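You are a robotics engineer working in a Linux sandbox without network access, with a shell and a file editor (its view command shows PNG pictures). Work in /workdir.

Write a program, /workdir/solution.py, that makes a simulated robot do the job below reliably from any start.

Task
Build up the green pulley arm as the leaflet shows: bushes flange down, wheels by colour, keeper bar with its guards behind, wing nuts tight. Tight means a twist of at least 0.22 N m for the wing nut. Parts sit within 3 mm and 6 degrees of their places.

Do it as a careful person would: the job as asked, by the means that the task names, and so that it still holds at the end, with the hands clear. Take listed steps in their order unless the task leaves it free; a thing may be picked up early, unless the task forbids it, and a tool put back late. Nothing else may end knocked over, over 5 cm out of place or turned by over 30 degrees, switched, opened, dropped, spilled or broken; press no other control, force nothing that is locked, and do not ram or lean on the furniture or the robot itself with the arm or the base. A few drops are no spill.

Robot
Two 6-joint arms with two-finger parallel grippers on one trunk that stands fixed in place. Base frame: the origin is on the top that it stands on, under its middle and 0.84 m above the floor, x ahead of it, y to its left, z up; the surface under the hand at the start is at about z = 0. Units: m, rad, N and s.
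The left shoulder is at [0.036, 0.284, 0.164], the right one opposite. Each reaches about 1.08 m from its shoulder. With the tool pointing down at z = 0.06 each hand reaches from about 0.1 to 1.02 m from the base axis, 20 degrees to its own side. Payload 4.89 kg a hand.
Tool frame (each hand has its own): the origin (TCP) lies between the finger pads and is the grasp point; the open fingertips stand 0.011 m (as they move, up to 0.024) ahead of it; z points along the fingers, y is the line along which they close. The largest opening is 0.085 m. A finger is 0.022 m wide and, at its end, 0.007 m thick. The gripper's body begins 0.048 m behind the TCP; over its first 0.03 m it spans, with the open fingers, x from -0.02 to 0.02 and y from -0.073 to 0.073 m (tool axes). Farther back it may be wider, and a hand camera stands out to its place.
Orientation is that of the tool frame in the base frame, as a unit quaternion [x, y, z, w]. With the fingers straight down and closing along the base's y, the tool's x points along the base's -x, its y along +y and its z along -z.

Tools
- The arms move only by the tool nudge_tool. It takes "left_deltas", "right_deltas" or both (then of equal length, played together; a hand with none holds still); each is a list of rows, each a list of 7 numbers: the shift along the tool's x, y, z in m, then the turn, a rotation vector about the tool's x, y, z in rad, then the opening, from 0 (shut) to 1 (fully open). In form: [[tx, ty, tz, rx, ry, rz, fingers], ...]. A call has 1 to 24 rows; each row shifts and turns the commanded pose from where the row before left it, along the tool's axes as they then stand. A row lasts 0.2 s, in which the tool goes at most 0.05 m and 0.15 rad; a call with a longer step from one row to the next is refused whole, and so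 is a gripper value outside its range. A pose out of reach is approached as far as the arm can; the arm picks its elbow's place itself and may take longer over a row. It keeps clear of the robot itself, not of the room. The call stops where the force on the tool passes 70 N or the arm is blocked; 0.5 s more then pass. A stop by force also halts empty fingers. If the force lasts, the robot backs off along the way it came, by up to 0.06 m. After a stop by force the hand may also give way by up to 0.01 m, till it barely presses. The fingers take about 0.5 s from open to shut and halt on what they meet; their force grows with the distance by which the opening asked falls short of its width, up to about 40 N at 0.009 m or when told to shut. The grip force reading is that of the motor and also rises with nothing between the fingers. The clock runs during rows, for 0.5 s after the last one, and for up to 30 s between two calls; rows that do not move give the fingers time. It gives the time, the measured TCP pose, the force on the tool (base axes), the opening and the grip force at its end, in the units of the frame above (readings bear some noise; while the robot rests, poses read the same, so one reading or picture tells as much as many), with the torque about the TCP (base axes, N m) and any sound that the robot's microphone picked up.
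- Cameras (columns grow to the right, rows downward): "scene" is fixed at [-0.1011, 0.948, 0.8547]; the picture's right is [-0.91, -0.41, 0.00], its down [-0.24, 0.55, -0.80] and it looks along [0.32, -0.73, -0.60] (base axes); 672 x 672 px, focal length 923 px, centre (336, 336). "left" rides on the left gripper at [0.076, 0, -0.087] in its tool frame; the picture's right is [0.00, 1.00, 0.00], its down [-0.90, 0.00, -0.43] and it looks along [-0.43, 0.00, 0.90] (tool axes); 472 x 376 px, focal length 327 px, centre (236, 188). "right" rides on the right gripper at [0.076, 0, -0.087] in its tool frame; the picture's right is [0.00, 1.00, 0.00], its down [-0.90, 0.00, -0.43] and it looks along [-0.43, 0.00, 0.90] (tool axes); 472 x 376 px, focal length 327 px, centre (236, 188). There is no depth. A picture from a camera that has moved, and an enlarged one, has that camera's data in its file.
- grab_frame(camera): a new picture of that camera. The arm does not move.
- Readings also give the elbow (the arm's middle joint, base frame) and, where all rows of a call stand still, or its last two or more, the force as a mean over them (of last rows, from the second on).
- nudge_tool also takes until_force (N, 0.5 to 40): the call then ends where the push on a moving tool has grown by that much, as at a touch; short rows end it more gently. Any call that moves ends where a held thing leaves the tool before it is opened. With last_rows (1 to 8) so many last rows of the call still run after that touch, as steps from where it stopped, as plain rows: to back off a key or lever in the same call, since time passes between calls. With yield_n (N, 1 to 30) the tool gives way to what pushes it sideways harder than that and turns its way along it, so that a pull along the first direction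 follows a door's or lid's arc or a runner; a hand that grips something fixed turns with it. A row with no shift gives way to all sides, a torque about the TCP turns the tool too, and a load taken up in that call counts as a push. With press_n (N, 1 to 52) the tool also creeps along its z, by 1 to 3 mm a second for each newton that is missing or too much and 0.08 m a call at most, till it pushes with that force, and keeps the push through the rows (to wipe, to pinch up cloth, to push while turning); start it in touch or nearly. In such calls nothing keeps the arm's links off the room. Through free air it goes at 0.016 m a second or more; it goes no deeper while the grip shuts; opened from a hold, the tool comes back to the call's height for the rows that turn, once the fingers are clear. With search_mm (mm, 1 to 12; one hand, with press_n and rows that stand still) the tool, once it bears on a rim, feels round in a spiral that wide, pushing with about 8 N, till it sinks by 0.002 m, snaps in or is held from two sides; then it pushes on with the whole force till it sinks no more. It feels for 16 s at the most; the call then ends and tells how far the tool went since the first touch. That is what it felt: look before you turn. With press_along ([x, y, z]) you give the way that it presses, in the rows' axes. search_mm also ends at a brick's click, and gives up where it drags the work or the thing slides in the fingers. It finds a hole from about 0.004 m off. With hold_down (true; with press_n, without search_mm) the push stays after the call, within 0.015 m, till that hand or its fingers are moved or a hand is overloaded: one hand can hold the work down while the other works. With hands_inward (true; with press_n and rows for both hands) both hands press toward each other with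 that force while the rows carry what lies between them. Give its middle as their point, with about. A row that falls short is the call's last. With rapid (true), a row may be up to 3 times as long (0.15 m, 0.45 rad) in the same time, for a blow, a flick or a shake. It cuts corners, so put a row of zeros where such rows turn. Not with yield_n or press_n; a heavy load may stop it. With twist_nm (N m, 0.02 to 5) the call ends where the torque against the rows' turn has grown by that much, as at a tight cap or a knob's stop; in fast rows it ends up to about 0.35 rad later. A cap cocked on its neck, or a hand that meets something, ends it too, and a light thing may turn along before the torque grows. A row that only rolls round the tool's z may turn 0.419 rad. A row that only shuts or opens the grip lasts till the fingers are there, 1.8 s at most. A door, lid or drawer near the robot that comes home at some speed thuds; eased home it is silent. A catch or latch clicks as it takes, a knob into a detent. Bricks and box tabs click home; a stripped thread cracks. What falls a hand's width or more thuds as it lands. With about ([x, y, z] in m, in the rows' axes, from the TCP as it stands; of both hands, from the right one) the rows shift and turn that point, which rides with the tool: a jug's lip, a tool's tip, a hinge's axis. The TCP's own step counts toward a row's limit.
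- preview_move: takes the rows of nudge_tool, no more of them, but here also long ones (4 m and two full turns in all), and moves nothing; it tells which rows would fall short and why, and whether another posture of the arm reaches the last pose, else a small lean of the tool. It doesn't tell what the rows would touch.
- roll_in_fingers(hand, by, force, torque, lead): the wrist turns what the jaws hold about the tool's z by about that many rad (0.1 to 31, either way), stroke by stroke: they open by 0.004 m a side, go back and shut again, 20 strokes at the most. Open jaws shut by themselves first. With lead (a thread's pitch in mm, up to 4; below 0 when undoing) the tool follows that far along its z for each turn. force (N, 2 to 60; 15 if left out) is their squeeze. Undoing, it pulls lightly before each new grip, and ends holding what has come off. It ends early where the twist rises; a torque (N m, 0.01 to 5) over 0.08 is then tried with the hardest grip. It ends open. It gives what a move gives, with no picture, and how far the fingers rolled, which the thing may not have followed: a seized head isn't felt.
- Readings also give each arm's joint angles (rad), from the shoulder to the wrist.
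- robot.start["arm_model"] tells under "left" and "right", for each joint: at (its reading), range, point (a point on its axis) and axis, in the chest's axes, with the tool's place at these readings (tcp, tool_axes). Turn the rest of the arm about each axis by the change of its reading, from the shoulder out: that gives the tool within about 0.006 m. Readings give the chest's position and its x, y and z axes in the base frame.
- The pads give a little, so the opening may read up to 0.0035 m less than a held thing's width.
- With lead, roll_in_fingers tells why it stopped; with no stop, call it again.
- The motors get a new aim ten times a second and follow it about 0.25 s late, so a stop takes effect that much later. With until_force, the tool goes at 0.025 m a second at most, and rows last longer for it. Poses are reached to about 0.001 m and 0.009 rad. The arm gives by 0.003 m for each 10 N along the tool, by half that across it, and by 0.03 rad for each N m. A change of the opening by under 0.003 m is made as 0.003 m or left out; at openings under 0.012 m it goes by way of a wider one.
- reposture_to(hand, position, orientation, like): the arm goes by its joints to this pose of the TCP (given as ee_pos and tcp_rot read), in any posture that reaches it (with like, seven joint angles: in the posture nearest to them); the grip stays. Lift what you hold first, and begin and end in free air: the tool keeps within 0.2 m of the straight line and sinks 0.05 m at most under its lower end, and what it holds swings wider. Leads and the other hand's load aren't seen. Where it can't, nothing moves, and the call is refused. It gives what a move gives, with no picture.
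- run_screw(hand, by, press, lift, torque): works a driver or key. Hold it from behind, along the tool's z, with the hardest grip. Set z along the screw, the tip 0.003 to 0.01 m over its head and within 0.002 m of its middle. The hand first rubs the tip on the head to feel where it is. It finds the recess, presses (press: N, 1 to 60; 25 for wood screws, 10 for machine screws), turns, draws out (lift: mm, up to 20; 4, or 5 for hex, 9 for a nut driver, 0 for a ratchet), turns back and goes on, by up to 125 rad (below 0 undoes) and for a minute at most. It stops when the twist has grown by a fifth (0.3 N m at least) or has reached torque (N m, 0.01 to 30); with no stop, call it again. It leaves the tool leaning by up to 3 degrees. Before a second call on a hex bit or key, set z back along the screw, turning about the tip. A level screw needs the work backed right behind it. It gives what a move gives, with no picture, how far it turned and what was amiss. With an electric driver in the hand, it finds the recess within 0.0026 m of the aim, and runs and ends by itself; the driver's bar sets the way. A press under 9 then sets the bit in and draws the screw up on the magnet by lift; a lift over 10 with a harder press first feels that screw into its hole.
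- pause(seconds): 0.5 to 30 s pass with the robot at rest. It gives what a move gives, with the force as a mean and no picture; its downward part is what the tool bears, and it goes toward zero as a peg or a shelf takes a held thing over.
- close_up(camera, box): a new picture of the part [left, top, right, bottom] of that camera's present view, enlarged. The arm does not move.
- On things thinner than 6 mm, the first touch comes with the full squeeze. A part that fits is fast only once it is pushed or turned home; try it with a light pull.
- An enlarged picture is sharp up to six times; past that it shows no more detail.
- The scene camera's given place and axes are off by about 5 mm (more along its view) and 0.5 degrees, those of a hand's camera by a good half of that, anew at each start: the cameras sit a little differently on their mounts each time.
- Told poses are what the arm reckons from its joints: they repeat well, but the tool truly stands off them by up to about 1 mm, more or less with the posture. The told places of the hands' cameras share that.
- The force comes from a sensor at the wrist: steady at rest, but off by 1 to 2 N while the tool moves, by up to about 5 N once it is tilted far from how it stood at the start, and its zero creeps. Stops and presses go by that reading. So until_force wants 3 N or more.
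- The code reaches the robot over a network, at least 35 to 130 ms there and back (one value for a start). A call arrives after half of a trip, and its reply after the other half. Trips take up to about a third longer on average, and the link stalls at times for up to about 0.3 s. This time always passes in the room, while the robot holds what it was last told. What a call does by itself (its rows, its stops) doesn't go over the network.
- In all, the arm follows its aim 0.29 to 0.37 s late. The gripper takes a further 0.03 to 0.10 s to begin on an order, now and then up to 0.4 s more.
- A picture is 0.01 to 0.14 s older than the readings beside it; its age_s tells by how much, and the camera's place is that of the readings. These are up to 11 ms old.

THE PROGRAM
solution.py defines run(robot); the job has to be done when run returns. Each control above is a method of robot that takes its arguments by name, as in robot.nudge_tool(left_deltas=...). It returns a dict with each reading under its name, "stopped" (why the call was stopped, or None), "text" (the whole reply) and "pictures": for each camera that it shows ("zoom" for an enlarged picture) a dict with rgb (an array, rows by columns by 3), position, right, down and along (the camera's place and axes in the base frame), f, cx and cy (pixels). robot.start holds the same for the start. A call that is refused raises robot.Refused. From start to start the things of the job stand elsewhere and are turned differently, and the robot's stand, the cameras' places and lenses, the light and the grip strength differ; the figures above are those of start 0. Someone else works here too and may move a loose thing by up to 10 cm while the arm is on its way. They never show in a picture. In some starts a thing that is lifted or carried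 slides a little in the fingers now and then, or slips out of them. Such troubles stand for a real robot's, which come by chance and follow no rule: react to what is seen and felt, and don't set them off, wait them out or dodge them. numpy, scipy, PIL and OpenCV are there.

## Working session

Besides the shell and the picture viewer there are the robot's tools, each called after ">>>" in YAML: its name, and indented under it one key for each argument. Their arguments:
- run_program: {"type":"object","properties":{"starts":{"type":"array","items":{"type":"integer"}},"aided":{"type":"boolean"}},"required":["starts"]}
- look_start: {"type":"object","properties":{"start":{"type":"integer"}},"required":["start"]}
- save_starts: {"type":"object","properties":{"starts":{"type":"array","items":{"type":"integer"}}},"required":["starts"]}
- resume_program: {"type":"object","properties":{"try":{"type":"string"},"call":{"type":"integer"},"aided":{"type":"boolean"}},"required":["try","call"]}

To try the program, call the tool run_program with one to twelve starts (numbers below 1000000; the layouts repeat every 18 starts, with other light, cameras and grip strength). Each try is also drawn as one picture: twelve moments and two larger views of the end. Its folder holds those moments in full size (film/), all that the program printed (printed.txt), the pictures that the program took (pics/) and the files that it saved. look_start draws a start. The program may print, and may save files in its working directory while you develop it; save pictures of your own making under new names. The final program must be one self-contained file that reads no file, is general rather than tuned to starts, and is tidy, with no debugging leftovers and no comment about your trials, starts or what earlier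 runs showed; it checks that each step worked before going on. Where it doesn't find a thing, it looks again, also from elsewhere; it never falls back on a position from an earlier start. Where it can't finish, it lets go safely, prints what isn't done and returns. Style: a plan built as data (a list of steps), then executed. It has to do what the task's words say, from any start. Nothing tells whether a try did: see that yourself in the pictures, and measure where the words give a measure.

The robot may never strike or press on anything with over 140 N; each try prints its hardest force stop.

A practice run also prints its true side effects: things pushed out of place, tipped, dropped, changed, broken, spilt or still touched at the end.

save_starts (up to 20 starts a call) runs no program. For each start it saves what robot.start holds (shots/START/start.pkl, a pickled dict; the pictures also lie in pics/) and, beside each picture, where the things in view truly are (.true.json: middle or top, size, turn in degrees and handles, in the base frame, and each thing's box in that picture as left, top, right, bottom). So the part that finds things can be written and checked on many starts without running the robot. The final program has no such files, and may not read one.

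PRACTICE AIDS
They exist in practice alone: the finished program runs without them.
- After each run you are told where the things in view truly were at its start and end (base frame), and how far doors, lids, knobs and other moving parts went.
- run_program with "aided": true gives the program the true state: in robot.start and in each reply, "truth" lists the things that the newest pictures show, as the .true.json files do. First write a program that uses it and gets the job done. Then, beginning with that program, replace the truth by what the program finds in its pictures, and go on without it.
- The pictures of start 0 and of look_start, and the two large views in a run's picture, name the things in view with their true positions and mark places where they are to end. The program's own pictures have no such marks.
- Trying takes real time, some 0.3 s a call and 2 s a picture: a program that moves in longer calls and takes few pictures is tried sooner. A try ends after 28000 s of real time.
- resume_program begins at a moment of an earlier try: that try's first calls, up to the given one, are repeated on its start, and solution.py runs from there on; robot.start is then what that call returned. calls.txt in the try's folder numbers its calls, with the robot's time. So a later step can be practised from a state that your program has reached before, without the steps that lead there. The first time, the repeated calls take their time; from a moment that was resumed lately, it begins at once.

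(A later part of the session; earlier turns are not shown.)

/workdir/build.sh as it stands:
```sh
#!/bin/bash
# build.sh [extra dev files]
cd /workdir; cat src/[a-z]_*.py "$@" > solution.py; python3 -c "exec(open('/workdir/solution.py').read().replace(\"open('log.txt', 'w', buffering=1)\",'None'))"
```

>>> run_program:
  starts: [100,101,102,103,104,105,106,107,108,109,110,111]

```text
start 100: the program ran to its end; ended at 1084 s after 662 calls; force stops 0; side effects: none; picture: runs/034_start100/film.png
truly, at the start (base frame, m): green pulley arm middle [0.232, 0.005, 0.043], turned -90.0 degrees; brass bush middle [0.348, 0.24, 0.015], turned -90.0 degrees; red pulley wheel middle [0.43, -0.141, 0.012], turned -90.0 degrees; brass bush middle [0.348, 0.19, 0.015], turned -90.0 degrees; yellow pulley wheel middle [0.43, 0.233, 0.012], turned -90.0 degrees; brass bush middle [0.433, 0.09, 0.015], turned -90.0 degrees; white pulley wheel middle [0.43, -0.223, 0.012], turned -90.0 degrees; brass bush middle [0.433, 0.035, 0.015], turned -90.0 degrees; blue pulley wheel middle [0.43, 0.151, 0.012], turned -90.0 degrees; black keeper bar middle [0.356, 0.005, 0.018], turned -90.0 degrees; wing nut middle [0.433, -0.025, 0.015], turned 180.0 degrees; wing nut middle [0.433, -0.083, 0.015], turned 180.0 degrees; wing nut middle [0.348, -0.173, 0.015], turned 180.0 degrees; wing nut middle [0.348, -0.231, 0.015], turned 180.0 degrees; spray bottle trigger middle [0.65, 0.183, 0.225], turned to -0.0 degrees (shut 0.0, open 20.0); lid middle [0.597, -0.345, 0.18], turned 103.0 degrees
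truly, at the end (base frame, m): green pulley arm middle [0.227, 0.003, 0.043], turned -90.0 degrees; red pulley wheel middle [0.228, 0.091, 0.035], turned -120.0 degrees; yellow pulley wheel middle [0.227, 0.011, 0.035], turned -121.0 degrees; white pulley wheel middle [0.227, -0.07, 0.035], turned -66.0 degrees; blue pulley wheel middle [0.227, -0.149, 0.035], turned -91.0 degrees; black keeper bar middle [0.238, -0.029, 0.043], turned -91.0 degrees; wing nut middle [0.228, 0.091, 0.064], turned -118.0 degrees; wing nut middle [0.227, -0.069, 0.064], turned -140.0 degrees; wing nut middle [0.227, 0.011, 0.064], turned -143.0 degrees; wing nut middle [0.226, -0.149, 0.064], turned -129.0 degrees; long beige tray middle [0.388, 0.005, 0.011], turned -90.0 degrees; pulley arm leaflet middle [0.605, -0.078, 0.133], turned -90.0 degrees; bag sealer arm middle [0.48, -0.458, 0.159], turned to -0.0 degrees (shut 0.0, open 24.0); spray bottle trigger middle [0.65, 0.183, 0.225], turned to -0.0 degrees (shut 0.0, open 20.0); hand wash bottle middle [0.597, -0.345, 0.094], turned 103.0 degrees
truly, parts that move: spray bottle trigger turns from 0 (shut) to 20 (open) degrees: -0 at the start, -0 to -0 on the way, -0 at the end; bag sealer arm turns from 0 (shut) to 24 (open) degrees: -0 at the start, -0 to -0 on the way, -0 at the end
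The wing nut on stud 1 took a twist of 0.59 N m.
The wing nut on stud 2 took a twist of 0.57 N m.
The wing nut on stud 3 took a twist of 0.56 N m.
The wing nut on stud 4 took a twist of 0.57 N m.
The pulley arm is built up.

start 101: the program ran to its end; ended at 1090 s after 665 calls; force stops 0; side effects: none; picture: runs/034_start101/film.png
truly, at the start (base frame, m): green pulley arm middle [0.232, -0.045, 0.043], turned -90.0 degrees; brass bush middle [0.348, 0.19, 0.015], turned -90.0 degrees; red pulley wheel middle [0.43, -0.191, 0.012], turned -90.0 degrees; brass bush middle [0.348, 0.14, 0.015], turned -90.0 degrees; yellow pulley wheel middle [0.43, 0.183, 0.012], turned -90.0 degrees; brass bush middle [0.433, 0.04, 0.015], turned -90.0 degrees; white pulley wheel middle [0.43, -0.273, 0.012], turned -90.0 degrees; brass bush middle [0.433, -0.015, 0.015], turned -90.0 degrees; blue pulley wheel middle [0.43, 0.101, 0.012], turned -90.0 degrees; black keeper bar middle [0.356, -0.045, 0.018], turned -90.0 degrees; wing nut middle [0.433, -0.075, 0.015], turned 180.0 degrees; wing nut middle [0.433, -0.133, 0.015], turned 180.0 degrees; wing nut middle [0.348, -0.223, 0.015], turned 180.0 degrees; wing nut middle [0.348, -0.281, 0.015], turned 180.0 degrees; spray bottle trigger middle [0.65, 0.133, 0.225], turned to -0.0 degrees (shut 0.0, open 20.0); lid middle [0.61, -0.404, 0.18], turned 98.0 degrees
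truly, at the end (base frame, m): green pulley arm middle [0.228, -0.047, 0.043], turned -91.0 degrees; red pulley wheel middle [0.23, 0.041, 0.035], turned -116.0 degrees; yellow pulley wheel middle [0.229, -0.039, 0.035], turned -127.0 degrees; white pulley wheel middle [0.227, -0.119, 0.035], turned -61.0 degrees; blue pulley wheel middle [0.226, -0.199, 0.035], turned -84.0 degrees; black keeper bar middle [0.238, -0.079, 0.043], turned -91.0 degrees; wing nut middle [0.229, 0.041, 0.064], turned -134.0 degrees; wing nut middle [0.225, -0.199, 0.064], turned -148.0 degrees; wing nut middle [0.228, -0.039, 0.064], turned -116.0 degrees; wing nut middle [0.227, -0.119, 0.064], turned -130.0 degrees; long beige tray middle [0.388, -0.045, 0.011], turned -90.0 degrees; pulley arm leaflet middle [0.605, -0.128, 0.133], turned -90.0 degrees; spray bottle trigger middle [0.65, 0.133, 0.225], turned to -0.0 degrees (shut 0.0, open 20.0); lid middle [0.61, -0.404, 0.18], turned 98.0 degrees
truly, parts that move: spray bottle trigger turns from 0 (shut) to 20 (open) degrees: -0 at the start, -0 to -0 on the way, -0 at the end; stud press lever turns from 0 (shut) to 38 (open) degrees: -0 at the start, -0 to -0 on the way, -0 at the end; bag sealer arm turns from 0 (shut) to 24 (open) degrees: -0 at the start, -0 to -0 on the way, -0 at the end
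The wing nut on stud 1 took a twist of 0.52 N m.
The wing nut on stud 2 took a twist of 0.52 N m.
The wing nut on stud 3 took a twist of 0.61 N m.
The wing nut on stud 4 took a twist of 0.70 N m.
The pulley arm is built up.

start 102: the program ran to its end; ended at 1147 s after 703 calls; force stops 0; side effects: none; picture: runs/034_start102/film.png
truly, at the start (base frame, m): green pulley arm middle [0.232, -0.044, 0.043], turned -90.0 degrees; red pulley wheel middle [0.43, -0.191, 0.012], turned -90.0 degrees; brass bush middle [0.348, 0.14, 0.015], turned -90.0 degrees; yellow pulley wheel middle [0.43, 0.183, 0.012], turned -90.0 degrees; brass bush middle [0.433, 0.04, 0.015], turned -90.0 degrees; white pulley wheel middle [0.43, -0.273, 0.012], turned -90.0 degrees; brass bush middle [0.433, -0.015, 0.015], turned -90.0 degrees; blue pulley wheel middle [0.43, 0.101, 0.012], turned -90.0 degrees; black keeper bar middle [0.356, -0.045, 0.018], turned -90.0 degrees; wing nut middle [0.433, -0.075, 0.015], turned -180.0 degrees; wing nut middle [0.433, -0.133, 0.015], turned -180.0 degrees; wing nut middle [0.361, -0.213, 0.013], turned 174.0 degrees; wing nut middle [0.348, -0.281, 0.015], turned -180.0 degrees; spray bottle trigger middle [0.65, 0.134, 0.225], turned to -0.0 degrees (shut 0.0, open 20.0); lid middle [0.614, -0.4, 0.18], turned 103.0 degrees; lid middle [0.714, -0.408, 0.17], turned 90.0 degrees
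truly, at the end (base frame, m): green pulley arm middle [0.224, -0.046, 0.043], turned -92.0 degrees; red pulley wheel middle [0.226, 0.041, 0.035], turned -115.0 degrees; yellow pulley wheel middle [0.224, -0.039, 0.035], turned -61.0 degrees; brass bush middle [0.222, -0.119, 0.035], turned -92.0 degrees; white pulley wheel middle [0.222, -0.119, 0.035], turned -61.0 degrees; brass bush middle [0.224, -0.039, 0.035], turned -85.0 degrees; blue pulley wheel middle [0.221, -0.199, 0.035], turned -91.0 degrees; black keeper bar middle [0.235, -0.079, 0.043], turned -91.0 degrees; wing nut middle [0.227, 0.041, 0.064], turned -92.0 degrees; wing nut middle [0.22, -0.199, 0.064], turned -128.0 degrees; wing nut middle [0.224, -0.039, 0.064], turned -123.0 degrees; wing nut middle [0.222, -0.119, 0.064], turned -137.0 degrees; long beige tray middle [0.388, -0.045, 0.011], turned -90.0 degrees; pulley arm leaflet middle [0.605, -0.128, 0.133], turned -90.0 degrees; spray bottle trigger middle [0.65, 0.134, 0.225], turned to -0.0 degrees (shut 0.0, open 20.0); lid middle [0.614, -0.4, 0.18], turned 103.0 degrees
truly, parts that move: spray bottle trigger turns from 0 (shut) to 20 (open) degrees: -0 at the start, -0 to -0 on the way, -0 at the end; bag sealer arm turns from 0 (shut) to 24 (open) degrees: -0 at the start, -0 to -0 on the way, -0 at the end
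The wing nut on stud 1 took a twist of 0.52 N m.
The wing nut on stud 2 took a twist of 0.42 N m.
The wing nut on stud 3 took a twist of 0.52 N m.
The wing nut on stud 4 took a twist of 0.53 N m.
The pulley arm is built up.

start 103: the program ran to its end; ended at 1138 s after 696 calls; force stops 0; side effects: none; picture: runs/034_start103/film.png
truly, at the start (base frame, m): green pulley arm middle [0.182, 0.005, 0.043], turned -90.0 degrees; brass bush middle [0.298, 0.24, 0.015], turned -90.0 degrees; red pulley wheel middle [0.38, -0.141, 0.012], turned -90.0 degrees; brass bush middle [0.298, 0.19, 0.015], turned -90.0 degrees; yellow pulley wheel middle [0.38, 0.233, 0.012], turned -90.0 degrees; brass bush middle [0.383, 0.09, 0.015], turned -90.0 degrees; white pulley wheel middle [0.385, -0.242, 0.012], turned 73.0 degrees; brass bush middle [0.383, 0.035, 0.015], turned -90.0 degrees; blue pulley wheel middle [0.38, 0.151, 0.012], turned -90.0 degrees; black keeper bar middle [0.306, 0.005, 0.018], turned -90.0 degrees; wing nut middle [0.383, -0.025, 0.015], turned 180.0 degrees; wing nut middle [0.383, -0.083, 0.015], turned -180.0 degrees; wing nut middle [0.298, -0.173, 0.015], turned 180.0 degrees; wing nut middle [0.298, -0.231, 0.015], turned 180.0 degrees; spray bottle trigger middle [0.6, 0.183, 0.225], turned to -0.0 degrees (shut 0.0, open 20.0); lid middle [0.556, -0.343, 0.18], turned 95.0 degrees
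truly, at the end (base frame, m): green pulley arm middle [0.181, 0.004, 0.043], turned -90.0 degrees; red pulley wheel middle [0.181, 0.092, 0.035], turned -120.0 degrees; yellow pulley wheel middle [0.181, 0.011, 0.035], turned -61.0 degrees; white pulley wheel middle [0.181, -0.068, 0.035], turned 34.0 degrees; blue pulley wheel middle [0.18, -0.148, 0.035], turned -90.0 degrees; black keeper bar middle [0.192, -0.028, 0.043], turned -90.0 degrees; wing nut middle [0.181, 0.091, 0.064], turned -109.0 degrees; wing nut middle [0.18, -0.149, 0.064], turned -135.0 degrees; wing nut middle [0.181, 0.011, 0.064], turned -91.0 degrees; wing nut middle [0.181, -0.069, 0.064], turned -116.0 degrees; pulley arm leaflet middle [0.555, -0.078, 0.133], turned -90.0 degrees; lid middle [0.556, -0.343, 0.18], turned 95.0 degrees; long beige tray middle [0.338, 0.005, 0.011], turned -90.0 degrees; spray bottle trigger middle [0.6, 0.183, 0.225], turned to -0.0 degrees (shut 0.0, open 20.0); bag sealer arm middle [0.43, -0.458, 0.159], turned to -0.0 degrees (shut 0.0, open 24.0); hand wash bottle middle [0.556, -0.343, 0.094], turned 95.0 degrees
truly, parts that move: spray bottle trigger turns from 0 (shut) to 20 (open) degrees: -0 at the start, -0 to -0 on the way, -0 at the end; stud press lever turns from 0 (shut) to 38 (open) degrees: -0 at the start, -0 to -0 on the way, -0 at the end; bag sealer arm turns from 0 (shut) to 24 (open) degrees: -0 at the start, -0 to -0 on the way, -0 at the end
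fit the wheel on stud 3: the wheel is no longer in the fingers
The wing nut on stud 1 took a twist of 0.52 N m.
The wing nut on stud 2 took a twist of 0.54 N m.
The wing nut on stud 3 took a twist of 0.66 N m.
The wing nut on stud 4 took a twist of 0.77 N m.
The pulley arm is built up.

start 104: the program ran to its end; ended at 1201 s after 743 calls; force stops 0; side effects: none; picture: runs/034_start104/film.png
truly, at the start (base frame, m): green pulley arm middle [0.232, 0.105, 0.043], turned -90.0 degrees; brass bush middle [0.348, 0.34, 0.015], turned -90.0 degrees; red pulley wheel middle [0.442, -0.043, 0.012], turned 164.0 degrees; brass bush middle [0.348, 0.29, 0.015], turned -90.0 degrees; yellow pulley wheel middle [0.43, 0.333, 0.012], turned -90.0 degrees; brass bush middle [0.433, 0.19, 0.015], turned -90.0 degrees; white pulley wheel middle [0.43, -0.123, 0.012], turned -90.0 degrees; brass bush middle [0.433, 0.135, 0.015], turned -90.0 degrees; blue pulley wheel middle [0.43, 0.251, 0.012], turned -90.0 degrees; black keeper bar middle [0.356, 0.105, 0.018], turned -90.0 degrees; wing nut middle [0.433, 0.075, 0.015], turned -180.0 degrees; wing nut middle [0.433, 0.017, 0.015], turned -180.0 degrees; wing nut middle [0.348, -0.073, 0.015], turned 180.0 degrees; wing nut middle [0.369, -0.124, 0.012], turned 19.0 degrees; spray bottle trigger middle [0.65, 0.283, 0.225], turned to -0.0 degrees (shut 0.0, open 20.0); lid middle [0.628, -0.244, 0.18], turned 105.0 degrees
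truly, at the end (base frame, m): green pulley arm middle [0.227, 0.105, 0.043], turned -90.0 degrees; red pulley wheel middle [0.228, 0.193, 0.035], turned 179.0 degrees; yellow pulley wheel middle [0.228, 0.112, 0.035], turned -120.0 degrees; white pulley wheel middle [0.228, 0.032, 0.035], turned -57.0 degrees; blue pulley wheel middle [0.227, -0.047, 0.035], turned -84.0 degrees; black keeper bar middle [0.238, 0.073, 0.043], turned -90.0 degrees; wing nut middle [0.227, 0.192, 0.064], turned -101.0 degrees; wing nut middle [0.227, 0.032, 0.064], turned 173.0 degrees; wing nut middle [0.227, 0.112, 0.064], turned -115.0 degrees; wing nut middle [0.227, -0.048, 0.064], turned 46.0 degrees; bag sealer arm middle [0.48, -0.358, 0.159], turned to -0.0 degrees (shut 0.0, open 24.0); lid middle [0.628, -0.244, 0.18], turned 105.0 degrees; pulley arm leaflet middle [0.605, 0.022, 0.133], turned -90.0 degrees; long beige tray middle [0.382, 0.116, 0.011], turned -90.0 degrees; hand wash bottle middle [0.628, -0.244, 0.094], turned 105.0 degrees; bag sealer middle [0.415, -0.385, 0.05], turned -90.0 degrees
truly, parts that move: spray bottle trigger turns from 0 (shut) to 20 (open) degrees: -0 at the start, -0 to -0 on the way, -0 at the end; bag sealer arm turns from 0 (shut) to 24 (open) degrees: -0 at the start, -0 to -0 on the way, -0 at the end
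The wing nut on stud 1 took a twist of 0.48 N m.
The wing nut on stud 2 took a twist of 0.54 N m.
The wing nut on stud 3 took a twist of 0.55 N m.
screw the wing nut tight on stud 4: the wing nut is no longer in the fingers
The wing nut on stud 4 took a twist of 0.43 N m.
The pulley arm is built up.

start 105: the program ran to its end; ended at 1043 s after 659 calls; force stops 1, the hardest at 70 N; side effects: none; picture: runs/034_start105/film.png
truly, at the start (base frame, m): green pulley arm middle [0.182, 0.005, 0.043], turned -90.0 degrees; brass bush middle [0.298, 0.24, 0.015], turned -90.0 degrees; red pulley wheel middle [0.38, -0.141, 0.012], turned -90.0 degrees; brass bush middle [0.298, 0.19, 0.015], turned -90.0 degrees; yellow pulley wheel middle [0.38, 0.233, 0.012], turned -90.0 degrees; brass bush middle [0.383, 0.09, 0.015], turned -90.0 degrees; white pulley wheel middle [0.38, -0.223, 0.012], turned -90.0 degrees; brass bush middle [0.383, 0.035, 0.015], turned -90.0 degrees; blue pulley wheel middle [0.38, 0.151, 0.012], turned -90.0 degrees; black keeper bar middle [0.306, 0.005, 0.018], turned -90.0 degrees; wing nut middle [0.383, -0.025, 0.015], turned 180.0 degrees; wing nut middle [0.383, -0.083, 0.015], turned 180.0 degrees; wing nut middle [0.298, -0.173, 0.015], turned 180.0 degrees; wing nut middle [0.298, -0.231, 0.015], turned 180.0 degrees; lid middle [0.665, -0.343, 0.17], turned 86.0 degrees; lid middle [0.574, -0.351, 0.18], turned 105.0 degrees
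truly, at the end (base frame, m): green pulley arm middle [0.181, 0.007, 0.043], turned -90.0 degrees; red pulley wheel middle [0.181, 0.095, 0.035], turned -118.0 degrees; yellow pulley wheel middle [0.182, 0.014, 0.035], turned -59.0 degrees; white pulley wheel middle [0.181, -0.066, 0.035], turned -62.0 degrees; blue pulley wheel middle [0.181, -0.145, 0.035], turned -89.0 degrees; black keeper bar middle [0.191, -0.025, 0.043], turned -90.0 degrees; wing nut middle [0.181, 0.094, 0.064], turned -105.0 degrees; wing nut middle [0.18, -0.146, 0.064], turned -142.0 degrees; wing nut middle [0.181, 0.014, 0.064], turned -104.0 degrees; wing nut middle [0.181, -0.066, 0.064], turned -116.0 degrees; pulley arm leaflet middle [0.555, -0.078, 0.133], turned -90.0 degrees; long beige tray middle [0.338, 0.005, 0.011], turned -90.0 degrees; lid middle [0.574, -0.351, 0.18], turned 105.0 degrees; spray bottle trigger middle [0.6, 0.183, 0.225], turned to -0.0 degrees (shut 0.0, open 20.0); bag sealer arm middle [0.43, -0.458, 0.159], turned to -0.0 degrees (shut 0.0, open 24.0); hand wash bottle middle [0.574, -0.351, 0.094], turned 105.0 degrees
truly, parts that move: spray bottle trigger turns from 0 (shut) to 20 (open) degrees: -0 at the start, -0 to -0 on the way, -0 at the end; bag sealer arm turns from 0 (shut) to 24 (open) degrees: -0 at the start, -0 to -0 on the way, -0 at the end
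The wing nut on stud 1 took a twist of 0.42 N m.
The wing nut on stud 2 took a twist of 0.47 N m.
The wing nut on stud 3 took a twist of 0.50 N m.
The wing nut on stud 4 took a twist of 0.59 N m.
The pulley arm is built up.

start 106: the program ran to its end; ended at 1021 s after 650 calls; force stops 0; side effects: none; picture: runs/034_start106/film.png
truly, at the start (base frame, m): green pulley arm middle [0.232, 0.005, 0.043], turned -90.0 degrees; brass bush middle [0.348, 0.24, 0.015], turned -90.0 degrees; red pulley wheel middle [0.43, -0.141, 0.012], turned -90.0 degrees; brass bush middle [0.348, 0.19, 0.015], turned -90.0 degrees; yellow pulley wheel middle [0.43, 0.233, 0.012], turned -90.0 degrees; brass bush middle [0.433, 0.09, 0.015], turned -90.0 degrees; white pulley wheel middle [0.419, -0.23, 0.012], turned -47.0 degrees; brass bush middle [0.433, 0.035, 0.015], turned -90.0 degrees; blue pulley wheel middle [0.43, 0.151, 0.012], turned -90.0 degrees; black keeper bar middle [0.356, 0.005, 0.018], turned -90.0 degrees; wing nut middle [0.433, -0.025, 0.015], turned 180.0 degrees; wing nut middle [0.433, -0.083, 0.015], turned -180.0 degrees; wing nut middle [0.348, -0.173, 0.015], turned 180.0 degrees; wing nut middle [0.348, -0.231, 0.015], turned 180.0 degrees; spray bottle trigger middle [0.65, 0.183, 0.225], turned to -0.0 degrees (shut 0.0, open 20.0); lid middle [0.638, -0.344, 0.18], turned 92.0 degrees
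truly, at the end (base frame, m): green pulley arm middle [0.229, 0.003, 0.043], turned -91.0 degrees; red pulley wheel middle [0.23, 0.091, 0.035], turned -121.0 degrees; yellow pulley wheel middle [0.23, 0.011, 0.035], turned -129.0 degrees; brass bush middle [0.229, -0.069, 0.035], turned -148.0 degrees; white pulley wheel middle [0.229, -0.069, 0.035], turned -106.0 degrees; brass bush middle [0.23, 0.011, 0.035], turned -109.0 degrees; blue pulley wheel middle [0.228, -0.15, 0.035], turned -91.0 degrees; black keeper bar middle [0.24, -0.03, 0.043], turned -91.0 degrees; wing nut middle [0.231, 0.09, 0.064], turned -115.0 degrees; wing nut middle [0.227, -0.15, 0.064], turned -129.0 degrees; wing nut middle [0.229, 0.01, 0.064], turned -106.0 degrees; wing nut middle [0.228, -0.07, 0.064], turned -108.0 degrees; long beige tray middle [0.388, 0.005, 0.011], turned -90.0 degrees; pulley arm leaflet middle [0.605, -0.078, 0.133], turned -90.0 degrees; bag sealer arm middle [0.48, -0.458, 0.159], turned to -0.0 degrees (shut 0.0, open 24.0); spray bottle trigger middle [0.65, 0.183, 0.225], turned to -0.0 degrees (shut 0.0, open 20.0)
truly, parts that move: spray bottle trigger turns from 0 (shut) to 20 (open) degrees: -0 at the start, -0 to -0 on the way, -0 at the end; bag sealer arm turns from 0 (shut) to 24 (open) degrees: -0 at the start, -0 to -0 on the way, -0 at the end; stud press lever turns from 0 (shut) to 38 (open) degrees: -0 at the start, -0 to -0 on the way, -0 at the end
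The wing nut on stud 1 took a twist of 0.47 N m.
The wing nut on stud 2 took a twist of 0.64 N m.
The wing nut on stud 3 took a twist of 0.65 N m.
The wing nut on stud 4 took a twist of 0.61 N m.
The pulley arm is built up.

start 107: the program ran to its end; ended at 1068 s after 648 calls; force stops 0; side effects: none; picture: runs/034_start107/film.png
truly, at the start (base frame, m): green pulley arm middle [0.232, 0.006, 0.043], turned -90.0 degrees; brass bush middle [0.348, 0.24, 0.015], turned -90.0 degrees; red pulley wheel middle [0.43, -0.141, 0.012], turned -90.0 degrees; brass bush middle [0.348, 0.19, 0.015], turned -90.0 degrees; yellow pulley wheel middle [0.43, 0.233, 0.012], turned -90.0 degrees; brass bush middle [0.433, 0.09, 0.015], turned -90.0 degrees; white pulley wheel middle [0.43, -0.223, 0.012], turned -90.0 degrees; brass bush middle [0.433, 0.035, 0.015], turned -90.0 degrees; blue pulley wheel middle [0.43, 0.151, 0.012], turned -90.0 degrees; black keeper bar middle [0.356, 0.005, 0.018], turned -90.0 degrees; wing nut middle [0.433, -0.025, 0.015], turned -180.0 degrees; wing nut middle [0.433, -0.083, 0.015], turned -180.0 degrees; wing nut middle [0.348, -0.173, 0.015], turned -180.0 degrees; wing nut middle [0.348, -0.231, 0.015], turned -180.0 degrees; spray bottle trigger middle [0.65, 0.184, 0.225], turned to -0.0 degrees (shut 0.0, open 20.0); lid middle [0.624, -0.346, 0.18], turned 108.0 degrees
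truly, at the end (base frame, m): green pulley arm middle [0.231, 0.002, 0.043], turned -90.0 degrees; red pulley wheel middle [0.232, 0.089, 0.035], turned -121.0 degrees; yellow pulley wheel middle [0.232, 0.008, 0.035], turned -61.0 degrees; white pulley wheel middle [0.231, -0.07, 0.035], turned -61.0 degrees; blue pulley wheel middle [0.231, -0.151, 0.035], turned -92.0 degrees; black keeper bar middle [0.242, -0.031, 0.043], turned -91.0 degrees; wing nut middle [0.232, 0.089, 0.064], turned -110.0 degrees; wing nut middle [0.23, -0.151, 0.064], turned -141.0 degrees; wing nut middle [0.231, 0.009, 0.064], turned -107.0 degrees; wing nut middle [0.231, -0.071, 0.064], turned -126.0 degrees; long beige tray middle [0.388, 0.005, 0.011], turned -90.0 degrees; pulley arm leaflet middle [0.605, -0.078, 0.133], turned -90.0 degrees; lid middle [0.624, -0.346, 0.18], turned 108.0 degrees; bag sealer arm middle [0.48, -0.457, 0.159], turned to -0.0 degrees (shut 0.0, open 24.0); spray bottle trigger middle [0.65, 0.184, 0.225], turned to -0.0 degrees (shut 0.0, open 20.0)
truly, parts that move: spray bottle trigger turns from 0 (shut) to 20 (open) degrees: -0 at the start, -0 to -0 on the way, -0 at the end; bag sealer arm turns from 0 (shut) to 24 (open) degrees: -0 at the start, -0 to -0 on the way, -0 at the end
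The wing nut on stud 1 took a twist of 0.55 N m.
The wing nut on stud 2 took a twist of 0.58 N m.
The wing nut on stud 3 took a twist of 0.38 N m.
The wing nut on stud 4 took a twist of 0.52 N m.
The pulley arm is built up.

start 108: the program ran to its end; ended at 1032 s after 659 calls; force stops 0; side effects: none; picture: runs/034_start108/film.png
truly, at the start (base frame, m): green pulley arm middle [0.232, 0.006, 0.043], turned -90.0 degrees; brass bush middle [0.346, 0.25, 0.015], turned -90.0 degrees; red pulley wheel middle [0.428, -0.131, 0.012], turned -90.0 degrees; brass bush middle [0.346, 0.2, 0.015], turned -90.0 degrees; yellow pulley wheel middle [0.428, 0.243, 0.012], turned -90.0 degrees; brass bush middle [0.431, 0.1, 0.015], turned -90.0 degrees; white pulley wheel middle [0.425, -0.204, 0.012], turned -100.0 degrees; brass bush middle [0.431, 0.045, 0.015], turned -90.0 degrees; blue pulley wheel middle [0.428, 0.161, 0.012], turned -90.0 degrees; black keeper bar middle [0.354, 0.015, 0.018], turned -90.0 degrees; wing nut middle [0.431, -0.015, 0.015], turned -180.0 degrees; wing nut middle [0.431, -0.073, 0.015], turned -180.0 degrees; wing nut middle [0.346, -0.163, 0.015], turned -180.0 degrees; wing nut middle [0.347, -0.221, 0.015], turned -180.0 degrees; spray bottle trigger middle [0.65, 0.184, 0.225], turned to -0.0 degrees (shut 0.0, open 20.0); lid middle [0.688, -0.337, 0.17], turned 94.0 degrees
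truly, at the end (base frame, m): green pulley arm middle [0.23, 0.007, 0.043], turned -90.0 degrees; red pulley wheel middle [0.231, 0.095, 0.035], turned -120.0 degrees; yellow pulley wheel middle [0.231, 0.015, 0.035], turned -120.0 degrees; white pulley wheel middle [0.23, -0.065, 0.035], turned -100.0 degrees; blue pulley wheel middle [0.23, -0.146, 0.035], turned -90.0 degrees; black keeper bar middle [0.241, -0.025, 0.043], turned -90.0 degrees; wing nut middle [0.23, 0.095, 0.064], turned -110.0 degrees; wing nut middle [0.23, -0.145, 0.064], turned -159.0 degrees; wing nut middle [0.23, 0.015, 0.064], turned -125.0 degrees; wing nut middle [0.23, -0.065, 0.064], turned -99.0 degrees; pulley arm leaflet middle [0.605, -0.078, 0.133], turned -90.0 degrees; long beige tray middle [0.386, 0.015, 0.011], turned -90.0 degrees; lid middle [0.614, -0.346, 0.18], turned 105.0 degrees; bag sealer arm middle [0.48, -0.457, 0.159], turned to -0.0 degrees (shut 0.0, open 24.0); spray bottle trigger middle [0.65, 0.184, 0.225], turned to -0.0 degrees (shut 0.0, open 20.0)
truly, parts that move: spray bottle trigger turns from 0 (shut) to 20 (open) degrees: -0 at the start, -0 to -0 on the way, -0 at the end; stud press lever turns from 0 (shut) to 38 (open) degrees: -0 at the start, -0 to -0 on the way, -0 at the end; bag sealer arm turns from 0 (shut) to 24 (open) degrees: -0 at the start, -0 to -0 on the way, -0 at the end
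The wing nut on stud 1 took a twist of 0.55 N m.
The wing nut on stud 2 took a twist of 0.64 N m.
The wing nut on stud 3 took a twist of 0.39 N m.
The wing nut on stud 4 took a twist of 0.52 N m.
The pulley arm is built up.

start 109: the program ran to its end; ended at 1062 s after 683 calls; force stops 0; side effects: none; picture: runs/034_start109/film.png
truly, at the start (base frame, m): green pulley arm middle [0.232, 0.055, 0.043], turned -90.0 degrees; brass bush middle [0.348, 0.29, 0.015], turned -90.0 degrees; red pulley wheel middle [0.43, -0.091, 0.012], turned -90.0 degrees; brass bush middle [0.348, 0.24, 0.015], turned -90.0 degrees; yellow pulley wheel middle [0.43, 0.283, 0.012], turned -90.0 degrees; brass bush middle [0.433, 0.14, 0.015], turned -90.0 degrees; white pulley wheel middle [0.43, -0.173, 0.012], turned -90.0 degrees; brass bush middle [0.433, 0.085, 0.015], turned -90.0 degrees; blue pulley wheel middle [0.43, 0.201, 0.012], turned -90.0 degrees; black keeper bar middle [0.356, 0.055, 0.018], turned -90.0 degrees; wing nut middle [0.433, 0.025, 0.015], turned 180.0 degrees; wing nut middle [0.433, -0.033, 0.015], turned 180.0 degrees; wing nut middle [0.334, -0.136, 0.013], turned 148.0 degrees; wing nut middle [0.348, -0.181, 0.015], turned 180.0 degrees; spray bottle trigger middle [0.65, 0.233, 0.225], turned to -0.0 degrees (shut 0.0, open 20.0); lid middle [0.573, -0.306, 0.18], turned 92.0 degrees
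truly, at the end (base frame, m): green pulley arm middle [0.228, 0.054, 0.043], turned -90.0 degrees; red pulley wheel middle [0.229, 0.142, 0.035], turned -121.0 degrees; yellow pulley wheel middle [0.228, 0.062, 0.035], turned -121.0 degrees; white pulley wheel middle [0.228, -0.019, 0.035], turned -61.0 degrees; blue pulley wheel middle [0.226, -0.099, 0.035], turned -91.0 degrees; black keeper bar middle [0.238, 0.02, 0.043], turned -91.0 degrees; wing nut middle [0.228, 0.141, 0.064], turned -98.0 degrees; wing nut middle [0.226, -0.099, 0.064], turned -131.0 degrees; wing nut middle [0.228, 0.061, 0.064], turned -93.0 degrees; wing nut middle [0.227, -0.019, 0.064], turned -127.0 degrees; lid middle [0.573, -0.306, 0.18], turned 92.0 degrees; long beige tray middle [0.389, 0.053, 0.011], turned -90.0 degrees; bag sealer arm middle [0.48, -0.408, 0.159], turned to -0.0 degrees (shut 0.0, open 24.0); pulley arm leaflet middle [0.647, -0.028, 0.133], turned -92.0 degrees; hand wash bottle middle [0.573, -0.306, 0.094], turned 92.0 degrees
truly, parts that move: spray bottle trigger turns from 0 (shut) to 20 (open) degrees: -0 at the start, -0 to -0 on the way, -0 at the end; bag sealer arm turns from 0 (shut) to 24 (open) degrees: -0 at the start, -0 to -0 on the way, -0 at the end
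The wing nut on stud 1 took a twist of 0.51 N m.
The wing nut on stud 2 took a twist of 0.55 N m.
The wing nut on stud 3 took a twist of 0.61 N m.
The wing nut on stud 4 took a twist of 0.52 N m.
The pulley arm is built up.

start 110: the program ran to its end; ended at 1231 s after 711 calls; force stops 0; side effects: none; picture: runs/034_start110/film.png
truly, at the start (base frame, m): green pulley arm middle [0.232, 0.055, 0.043], turned -90.0 degrees; brass bush middle [0.348, 0.29, 0.015], turned -90.0 degrees; red pulley wheel middle [0.43, -0.091, 0.012], turned -90.0 degrees; brass bush middle [0.348, 0.24, 0.015], turned -90.0 degrees; yellow pulley wheel middle [0.43, 0.283, 0.012], turned -90.0 degrees; brass bush middle [0.433, 0.14, 0.015], turned -90.0 degrees; white pulley wheel middle [0.43, -0.173, 0.012], turned -90.0 degrees; brass bush middle [0.433, 0.085, 0.015], turned -90.0 degrees; blue pulley wheel middle [0.43, 0.201, 0.012], turned -90.0 degrees; black keeper bar middle [0.356, 0.055, 0.018], turned -90.0 degrees; wing nut middle [0.433, 0.025, 0.015], turned 180.0 degrees; wing nut middle [0.433, -0.033, 0.015], turned 180.0 degrees; wing nut middle [0.348, -0.123, 0.015], turned 180.0 degrees; wing nut middle [0.346, -0.197, 0.013], turned 29.0 degrees; lid middle [0.621, -0.297, 0.18], turned 100.0 degrees; spray bottle trigger middle [0.65, 0.233, 0.225], turned to -0.0 degrees (shut 0.0, open 20.0)
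truly, at the end (base frame, m): green pulley arm middle [0.231, 0.057, 0.043], turned -90.0 degrees; red pulley wheel middle [0.232, 0.145, 0.035], turned -121.0 degrees; yellow pulley wheel middle [0.231, 0.065, 0.035], turned -120.0 degrees; brass bush middle [0.231, -0.015, 0.035], turned -89.0 degrees; white pulley wheel middle [0.23, -0.015, 0.035], turned -59.0 degrees; brass bush middle [0.231, 0.064, 0.035], turned -90.0 degrees; blue pulley wheel middle [0.231, -0.096, 0.035], turned -106.0 degrees; black keeper bar middle [0.241, 0.025, 0.043], turned -90.0 degrees; wing nut middle [0.231, 0.145, 0.064], turned -107.0 degrees; wing nut middle [0.231, -0.015, 0.064], turned -127.0 degrees; wing nut middle [0.231, 0.065, 0.064], turned -129.0 degrees; wing nut middle [0.23, -0.095, 0.064], turned 29.0 degrees; pulley arm leaflet middle [0.606, -0.025, 0.133], turned -90.0 degrees; lid middle [0.621, -0.297, 0.18], turned 100.0 degrees; long beige tray middle [0.389, 0.05, 0.011], turned -90.0 degrees; bag sealer arm middle [0.48, -0.408, 0.159], turned to -0.0 degrees (shut 0.0, open 24.0)
truly, parts that move: spray bottle trigger turns from 0 (shut) to 20 (open) degrees: -0 at the start, -0 to -0 on the way, -0 at the end; stud press ram slides from 0 (shut) to 46 (open) mm: -0 at the start, -0 to -0 on the way, -0 at the end; bag sealer arm turns from 0 (shut) to 24 (open) degrees: -0 at the start, -0 to -0 on the way, -0 at the end
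calibrate the camera: the views of the wheel do not agree
The wing nut on stud 1 took a twist of 0.60 N m.
The wing nut on stud 2 took a twist of 0.43 N m.
The wing nut on stud 3 took a twist of 0.61 N m.
The wing nut on stud 4 took a twist of 0.65 N m.
The pulley arm is built up.

start 111: the program ran to its end; ended at 1054 s after 679 calls; force stops 0; side effects: none; picture: runs/034_start111/film.png
truly, at the start (base frame, m): green pulley arm middle [0.232, 0.055, 0.043], turned -90.0 degrees; brass bush middle [0.348, 0.29, 0.015], turned -90.0 degrees; red pulley wheel middle [0.43, -0.091, 0.012], turned -90.0 degrees; brass bush middle [0.348, 0.24, 0.015], turned -90.0 degrees; yellow pulley wheel middle [0.43, 0.283, 0.012], turned -90.0 degrees; brass bush middle [0.433, 0.14, 0.015], turned -90.0 degrees; white pulley wheel middle [0.43, -0.173, 0.012], turned -90.0 degrees; brass bush middle [0.433, 0.085, 0.015], turned -90.0 degrees; blue pulley wheel middle [0.43, 0.201, 0.012], turned -90.0 degrees; black keeper bar middle [0.356, 0.055, 0.018], turned -90.0 degrees; wing nut middle [0.433, 0.025, 0.015], turned 180.0 degrees; wing nut middle [0.433, -0.033, 0.015], turned 180.0 degrees; wing nut middle [0.348, -0.123, 0.015], turned 180.0 degrees; wing nut middle [0.348, -0.181, 0.015], turned 180.0 degrees; lid middle [0.63, -0.295, 0.18], turned 94.0 degrees; lid middle [0.715, -0.293, 0.17], turned 79.0 degrees
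truly, at the end (base frame, m): green pulley arm middle [0.232, 0.053, 0.043], turned -91.0 degrees; red pulley wheel middle [0.234, 0.14, 0.035], turned -121.0 degrees; yellow pulley wheel middle [0.232, 0.06, 0.035], turned -119.0 degrees; brass bush middle [0.23, -0.019, 0.035], turned -80.0 degrees; white pulley wheel middle [0.231, -0.019, 0.035], turned -60.0 degrees; brass bush middle [0.232, 0.06, 0.035], turned -106.0 degrees; blue pulley wheel middle [0.229, -0.099, 0.035], turned -98.0 degrees; black keeper bar middle [0.242, 0.019, 0.043], turned -91.0 degrees; wing nut middle [0.233, 0.14, 0.064], turned -112.0 degrees; wing nut middle [0.228, -0.099, 0.064], turned -162.0 degrees; wing nut middle [0.232, 0.061, 0.064], turned -100.0 degrees; wing nut middle [0.23, -0.019, 0.064], turned -138.0 degrees; pulley arm leaflet middle [0.608, -0.029, 0.133], turned -89.0 degrees; lid middle [0.63, -0.295, 0.18], turned 94.0 degrees; long beige tray middle [0.388, 0.055, 0.011], turned -90.0 degrees; bag sealer arm middle [0.48, -0.408, 0.159], turned to -0.0 degrees (shut 0.0, open 24.0)
truly, parts that move: spray bottle trigger turns from 0 (shut) to 20 (open) degrees: -0 at the start, -0 to -0 on the way, -0 at the end; bag sealer arm turns from 0 (shut) to 24 (open) degrees: -0 at the start, -0 to -0 on the way, -0 at the end
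The wing nut on stud 1 took a twist of 0.50 N m.
The wing nut on stud 2 took a twist of 0.71 N m.
The wing nut on stud 3 took a twist of 0.52 N m.
The wing nut on stud 4 took a twist of 0.48 N m.
The pulley arm is built up.
```

```bash
cd /workdir && cat runs/034_start105/printed.txt; grep -v "nudge_tool$\|close_up$\|grab_frame$" runs/034_start105/calls.txt | head; ls runs/034_start105/film runs/034_start105/pics | head -40
```

```text
The wing nut on stud 1 took a twist of 0.42 N m.
The wing nut on stud 2 took a twist of 0.47 N m.
The wing nut on stud 3 took a twist of 0.50 N m.
The wing nut on stud 4 took a twist of 0.59 N m.
The pulley arm is built up.
runs/034_start105/film:
00_0s.png
01_38s.png
02_73s.png
03_122s.png
04_181s.png
05_254s.png
06_355s.png
07_487s.png
08_641s.png
09_790s.png
10_930s.png
11_1043s.png

runs/034_start105/pics:
000_left.json
000_left.png
000_right.json
000_right.png
000_scene.json
000_scene.png
007_right.json
007_right.png
009_zoom.json
009_zoom.png
010_zoom.json
010_zoom.png
011_zoom.json
011_zoom.png
014_right.json
014_right.png
015_zoom.json
015_zoom.png
016_zoom.json
016_zoom.png
017_zoom.json
017_zoom.png
018_zoom.json
018_zoom.png
020_zoom.json
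```

View /workdir/runs/034_start105/film.png

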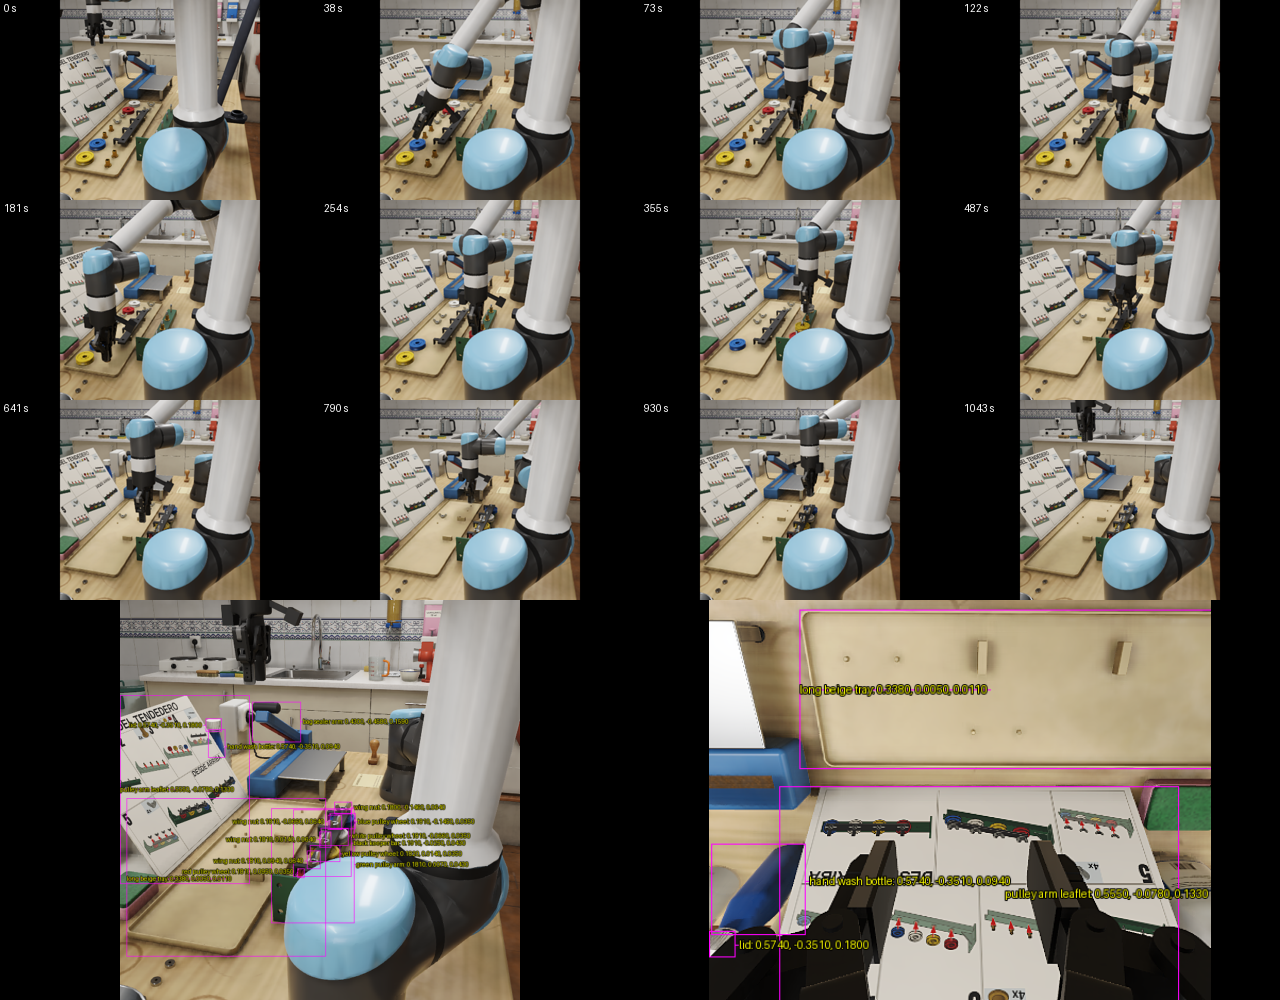

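```bash
cd /workdir && ./build.sh dev/hooks.py && wc -l solution.py
```

```text
1512 solution.py
```

>>> run_program:
  starts: [105,103,104]
  aided: true

```text
start 105: the program ran to its end; ended at 1087 s after 687 calls; force stops 0; side effects: none; picture: runs/035_start105/film.png
truly, at the start (base frame, m): green pulley arm middle [0.182, 0.005, 0.043], turned -90.0 degrees; brass bush middle [0.298, 0.24, 0.015], turned -90.0 degrees; red pulley wheel middle [0.38, -0.141, 0.012], turned -90.0 degrees; brass bush middle [0.298, 0.19, 0.015], turned -90.0 degrees; yellow pulley wheel middle [0.38, 0.233, 0.012], turned -90.0 degrees; brass bush middle [0.383, 0.09, 0.015], turned -90.0 degrees; white pulley wheel middle [0.38, -0.223, 0.012], turned -90.0 degrees; brass bush middle [0.383, 0.035, 0.015], turned -90.0 degrees; blue pulley wheel middle [0.38, 0.151, 0.012], turned -90.0 degrees; black keeper bar middle [0.306, 0.005, 0.018], turned -90.0 degrees; wing nut middle [0.383, -0.025, 0.015], turned 180.0 degrees; wing nut middle [0.383, -0.083, 0.015], turned 180.0 degrees; wing nut middle [0.298, -0.173, 0.015], turned 180.0 degrees; wing nut middle [0.298, -0.231, 0.015], turned 180.0 degrees; lid middle [0.665, -0.343, 0.17], turned 86.0 degrees; lid middle [0.574, -0.351, 0.18], turned 105.0 degrees
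truly, at the end (base frame, m): green pulley arm middle [0.181, 0.006, 0.043], turned -91.0 degrees; red pulley wheel middle [0.182, 0.094, 0.035], turned -129.0 degrees; yellow pulley wheel middle [0.18, 0.013, 0.035], turned -61.0 degrees; white pulley wheel middle [0.18, -0.067, 0.035], turned -61.0 degrees; blue pulley wheel middle [0.178, -0.146, 0.035], turned -89.0 degrees; black keeper bar middle [0.191, -0.027, 0.043], turned -91.0 degrees; wing nut middle [0.182, 0.093, 0.064], turned -122.0 degrees; wing nut middle [0.178, -0.147, 0.064], turned -154.0 degrees; wing nut middle [0.181, 0.013, 0.064], turned -124.0 degrees; wing nut middle [0.179, -0.067, 0.064], turned -136.0 degrees; pulley arm leaflet middle [0.555, -0.078, 0.133], turned -90.0 degrees; long beige tray middle [0.338, 0.005, 0.011], turned -90.0 degrees; lid middle [0.574, -0.351, 0.18], turned 105.0 degrees; spray bottle trigger middle [0.6, 0.183, 0.225], turned to -0.0 degrees (shut 0.0, open 20.0); bag sealer arm middle [0.43, -0.458, 0.159], turned to -0.0 degrees (shut 0.0, open 24.0); hand wash bottle middle [0.574, -0.351, 0.094], turned 105.0 degrees
truly, parts that move: spray bottle trigger turns from 0 (shut) to 20 (open) degrees: -0 at the start, -0 to -0 on the way, -0 at the end; bag sealer arm turns from 0 (shut) to 24 (open) degrees: -0 at the start, -0 to -0 on the way, -0 at the end
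[107s #80] fit the bush on stud 2: the bush is no longer in the fingers
[659s #453] The wing nut on stud 1 took a twist of 0.63 N m.
[800s #535] The wing nut on stud 2 took a twist of 0.57 N m.
[945s #609] The wing nut on stud 3 took a twist of 0.44 N m.
[1081s #682] The wing nut on stud 4 took a twist of 0.58 N m.
[1087s #687] The pulley arm is built up.
time 1086.9 cpu 21

start 103: the program ran to its end; ended at 1176 s after 718 calls; force stops 0; side effects: none; picture: runs/035_start103/film.png
truly, at the start (base frame, m): green pulley arm middle [0.182, 0.005, 0.043], turned -90.0 degrees; brass bush middle [0.298, 0.24, 0.015], turned -90.0 degrees; red pulley wheel middle [0.38, -0.141, 0.012], turned -90.0 degrees; brass bush middle [0.298, 0.19, 0.015], turned -90.0 degrees; yellow pulley wheel middle [0.38, 0.233, 0.012], turned -90.0 degrees; brass bush middle [0.383, 0.09, 0.015], turned -90.0 degrees; white pulley wheel middle [0.385, -0.242, 0.012], turned 73.0 degrees; brass bush middle [0.383, 0.035, 0.015], turned -90.0 degrees; blue pulley wheel middle [0.38, 0.151, 0.012], turned -90.0 degrees; black keeper bar middle [0.306, 0.005, 0.018], turned -90.0 degrees; wing nut middle [0.383, -0.025, 0.015], turned 180.0 degrees; wing nut middle [0.383, -0.083, 0.015], turned -180.0 degrees; wing nut middle [0.298, -0.173, 0.015], turned 180.0 degrees; wing nut middle [0.298, -0.231, 0.015], turned 180.0 degrees; spray bottle trigger middle [0.6, 0.183, 0.225], turned to -0.0 degrees (shut 0.0, open 20.0); lid middle [0.556, -0.343, 0.18], turned 95.0 degrees
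truly, at the end (base frame, m): green pulley arm middle [0.182, 0.006, 0.043], turned -91.0 degrees; red pulley wheel middle [0.183, 0.094, 0.035], turned -62.0 degrees; yellow pulley wheel middle [0.182, 0.014, 0.035], turned -114.0 degrees; white pulley wheel middle [0.181, -0.067, 0.035], turned 73.0 degrees; blue pulley wheel middle [0.181, -0.146, 0.035], turned -90.0 degrees; black keeper bar middle [0.192, -0.026, 0.043], turned -91.0 degrees; wing nut middle [0.183, 0.094, 0.064], turned -109.0 degrees; wing nut middle [0.18, -0.146, 0.064], turned 102.0 degrees; wing nut middle [0.182, 0.014, 0.064], turned -120.0 degrees; wing nut middle [0.181, -0.066, 0.064], turned -121.0 degrees; pulley arm leaflet middle [0.555, -0.078, 0.133], turned -90.0 degrees; lid middle [0.556, -0.343, 0.18], turned 95.0 degrees; long beige tray middle [0.338, 0.005, 0.011], turned -90.0 degrees; spray bottle trigger middle [0.6, 0.183, 0.225], turned to -0.0 degrees (shut 0.0, open 20.0); bag sealer arm middle [0.43, -0.458, 0.159], turned to -0.0 degrees (shut 0.0, open 24.0); hand wash bottle middle [0.556, -0.343, 0.094], turned 95.0 degrees
truly, parts that move: spray bottle trigger turns from 0 (shut) to 20 (open) degrees: -0 at the start, -0 to -0 on the way, -0 at the end; stud press lever turns from 0 (shut) to 38 (open) degrees: -0 at the start, -0 to -0 on the way, -0 at the end; bag sealer arm turns from 0 (shut) to 24 (open) degrees: -0 at the start, -0 to -0 on the way, -0 at the end
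[215s #152] fit the wheel on stud 1: the wheel is no longer where it was
[370s #258] fit the wheel on stud 3: the fingers met something on their way to the wheel
[740s #485] The wing nut on stud 1 took a twist of 0.51 N m.
[884s #560] The wing nut on stud 2 took a twist of 0.67 N m.
[1022s #634] The wing nut on stud 3 took a twist of 0.67 N m.
[1168s #713] The wing nut on stud 4 took a twist of 0.67 N m.
[1176s #718] The pulley arm is built up.
time 1176.0 cpu 28

start 104: the program ran to its end; ended at 1106 s after 704 calls; force stops 0; side effects: none; picture: runs/035_start104/film.png
truly, at the start (base frame, m): green pulley arm middle [0.232, 0.105, 0.043], turned -90.0 degrees; brass bush middle [0.348, 0.34, 0.015], turned -90.0 degrees; red pulley wheel middle [0.442, -0.043, 0.012], turned 164.0 degrees; brass bush middle [0.348, 0.29, 0.015], turned -90.0 degrees; yellow pulley wheel middle [0.43, 0.333, 0.012], turned -90.0 degrees; brass bush middle [0.433, 0.19, 0.015], turned -90.0 degrees; white pulley wheel middle [0.43, -0.123, 0.012], turned -90.0 degrees; brass bush middle [0.433, 0.135, 0.015], turned -90.0 degrees; blue pulley wheel middle [0.43, 0.251, 0.012], turned -90.0 degrees; black keeper bar middle [0.356, 0.105, 0.018], turned -90.0 degrees; wing nut middle [0.433, 0.075, 0.015], turned -180.0 degrees; wing nut middle [0.433, 0.017, 0.015], turned -180.0 degrees; wing nut middle [0.348, -0.073, 0.015], turned 180.0 degrees; wing nut middle [0.369, -0.124, 0.012], turned 19.0 degrees; spray bottle trigger middle [0.65, 0.283, 0.225], turned to -0.0 degrees (shut 0.0, open 20.0); lid middle [0.628, -0.244, 0.18], turned 105.0 degrees
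truly, at the end (base frame, m): green pulley arm middle [0.227, 0.104, 0.043], turned -91.0 degrees; red pulley wheel middle [0.228, 0.193, 0.035], turned 178.0 degrees; yellow pulley wheel middle [0.227, 0.112, 0.035], turned -120.0 degrees; white pulley wheel middle [0.227, 0.032, 0.035], turned -60.0 degrees; blue pulley wheel middle [0.226, -0.047, 0.035], turned -90.0 degrees; black keeper bar middle [0.238, 0.072, 0.043], turned -91.0 degrees; wing nut middle [0.228, 0.192, 0.064], turned -137.0 degrees; wing nut middle [0.226, 0.032, 0.064], turned -104.0 degrees; wing nut middle [0.227, 0.112, 0.064], turned -111.0 degrees; wing nut middle [0.226, -0.048, 0.064], turned 74.0 degrees; bag sealer arm middle [0.48, -0.358, 0.159], turned to -0.0 degrees (shut 0.0, open 24.0); lid middle [0.628, -0.244, 0.18], turned 105.0 degrees; pulley arm leaflet middle [0.605, 0.022, 0.133], turned -90.0 degrees; long beige tray middle [0.388, 0.103, 0.011], turned -90.0 degrees; hand wash bottle middle [0.628, -0.244, 0.094], turned 105.0 degrees; bag sealer middle [0.415, -0.385, 0.05], turned -90.0 degrees
truly, parts that move: spray bottle trigger turns from 0 (shut) to 20 (open) degrees: -0 at the start, -0 to -0 on the way, -0 at the end; bag sealer arm turns from 0 (shut) to 24 (open) degrees: -0 at the start, -0 to -0 on the way, -0 at the end
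[638s #445] The wing nut on stud 1 took a twist of 0.56 N m.
[770s #520] The wing nut on stud 2 took a twist of 0.64 N m.
[904s #594] The wing nut on stud 3 took a twist of 0.63 N m.
[1099s #699] The wing nut on stud 4 took a twist of 0.52 N m.
[1106s #704] The pulley arm is built up.
time 1105.6 cpu 27
```

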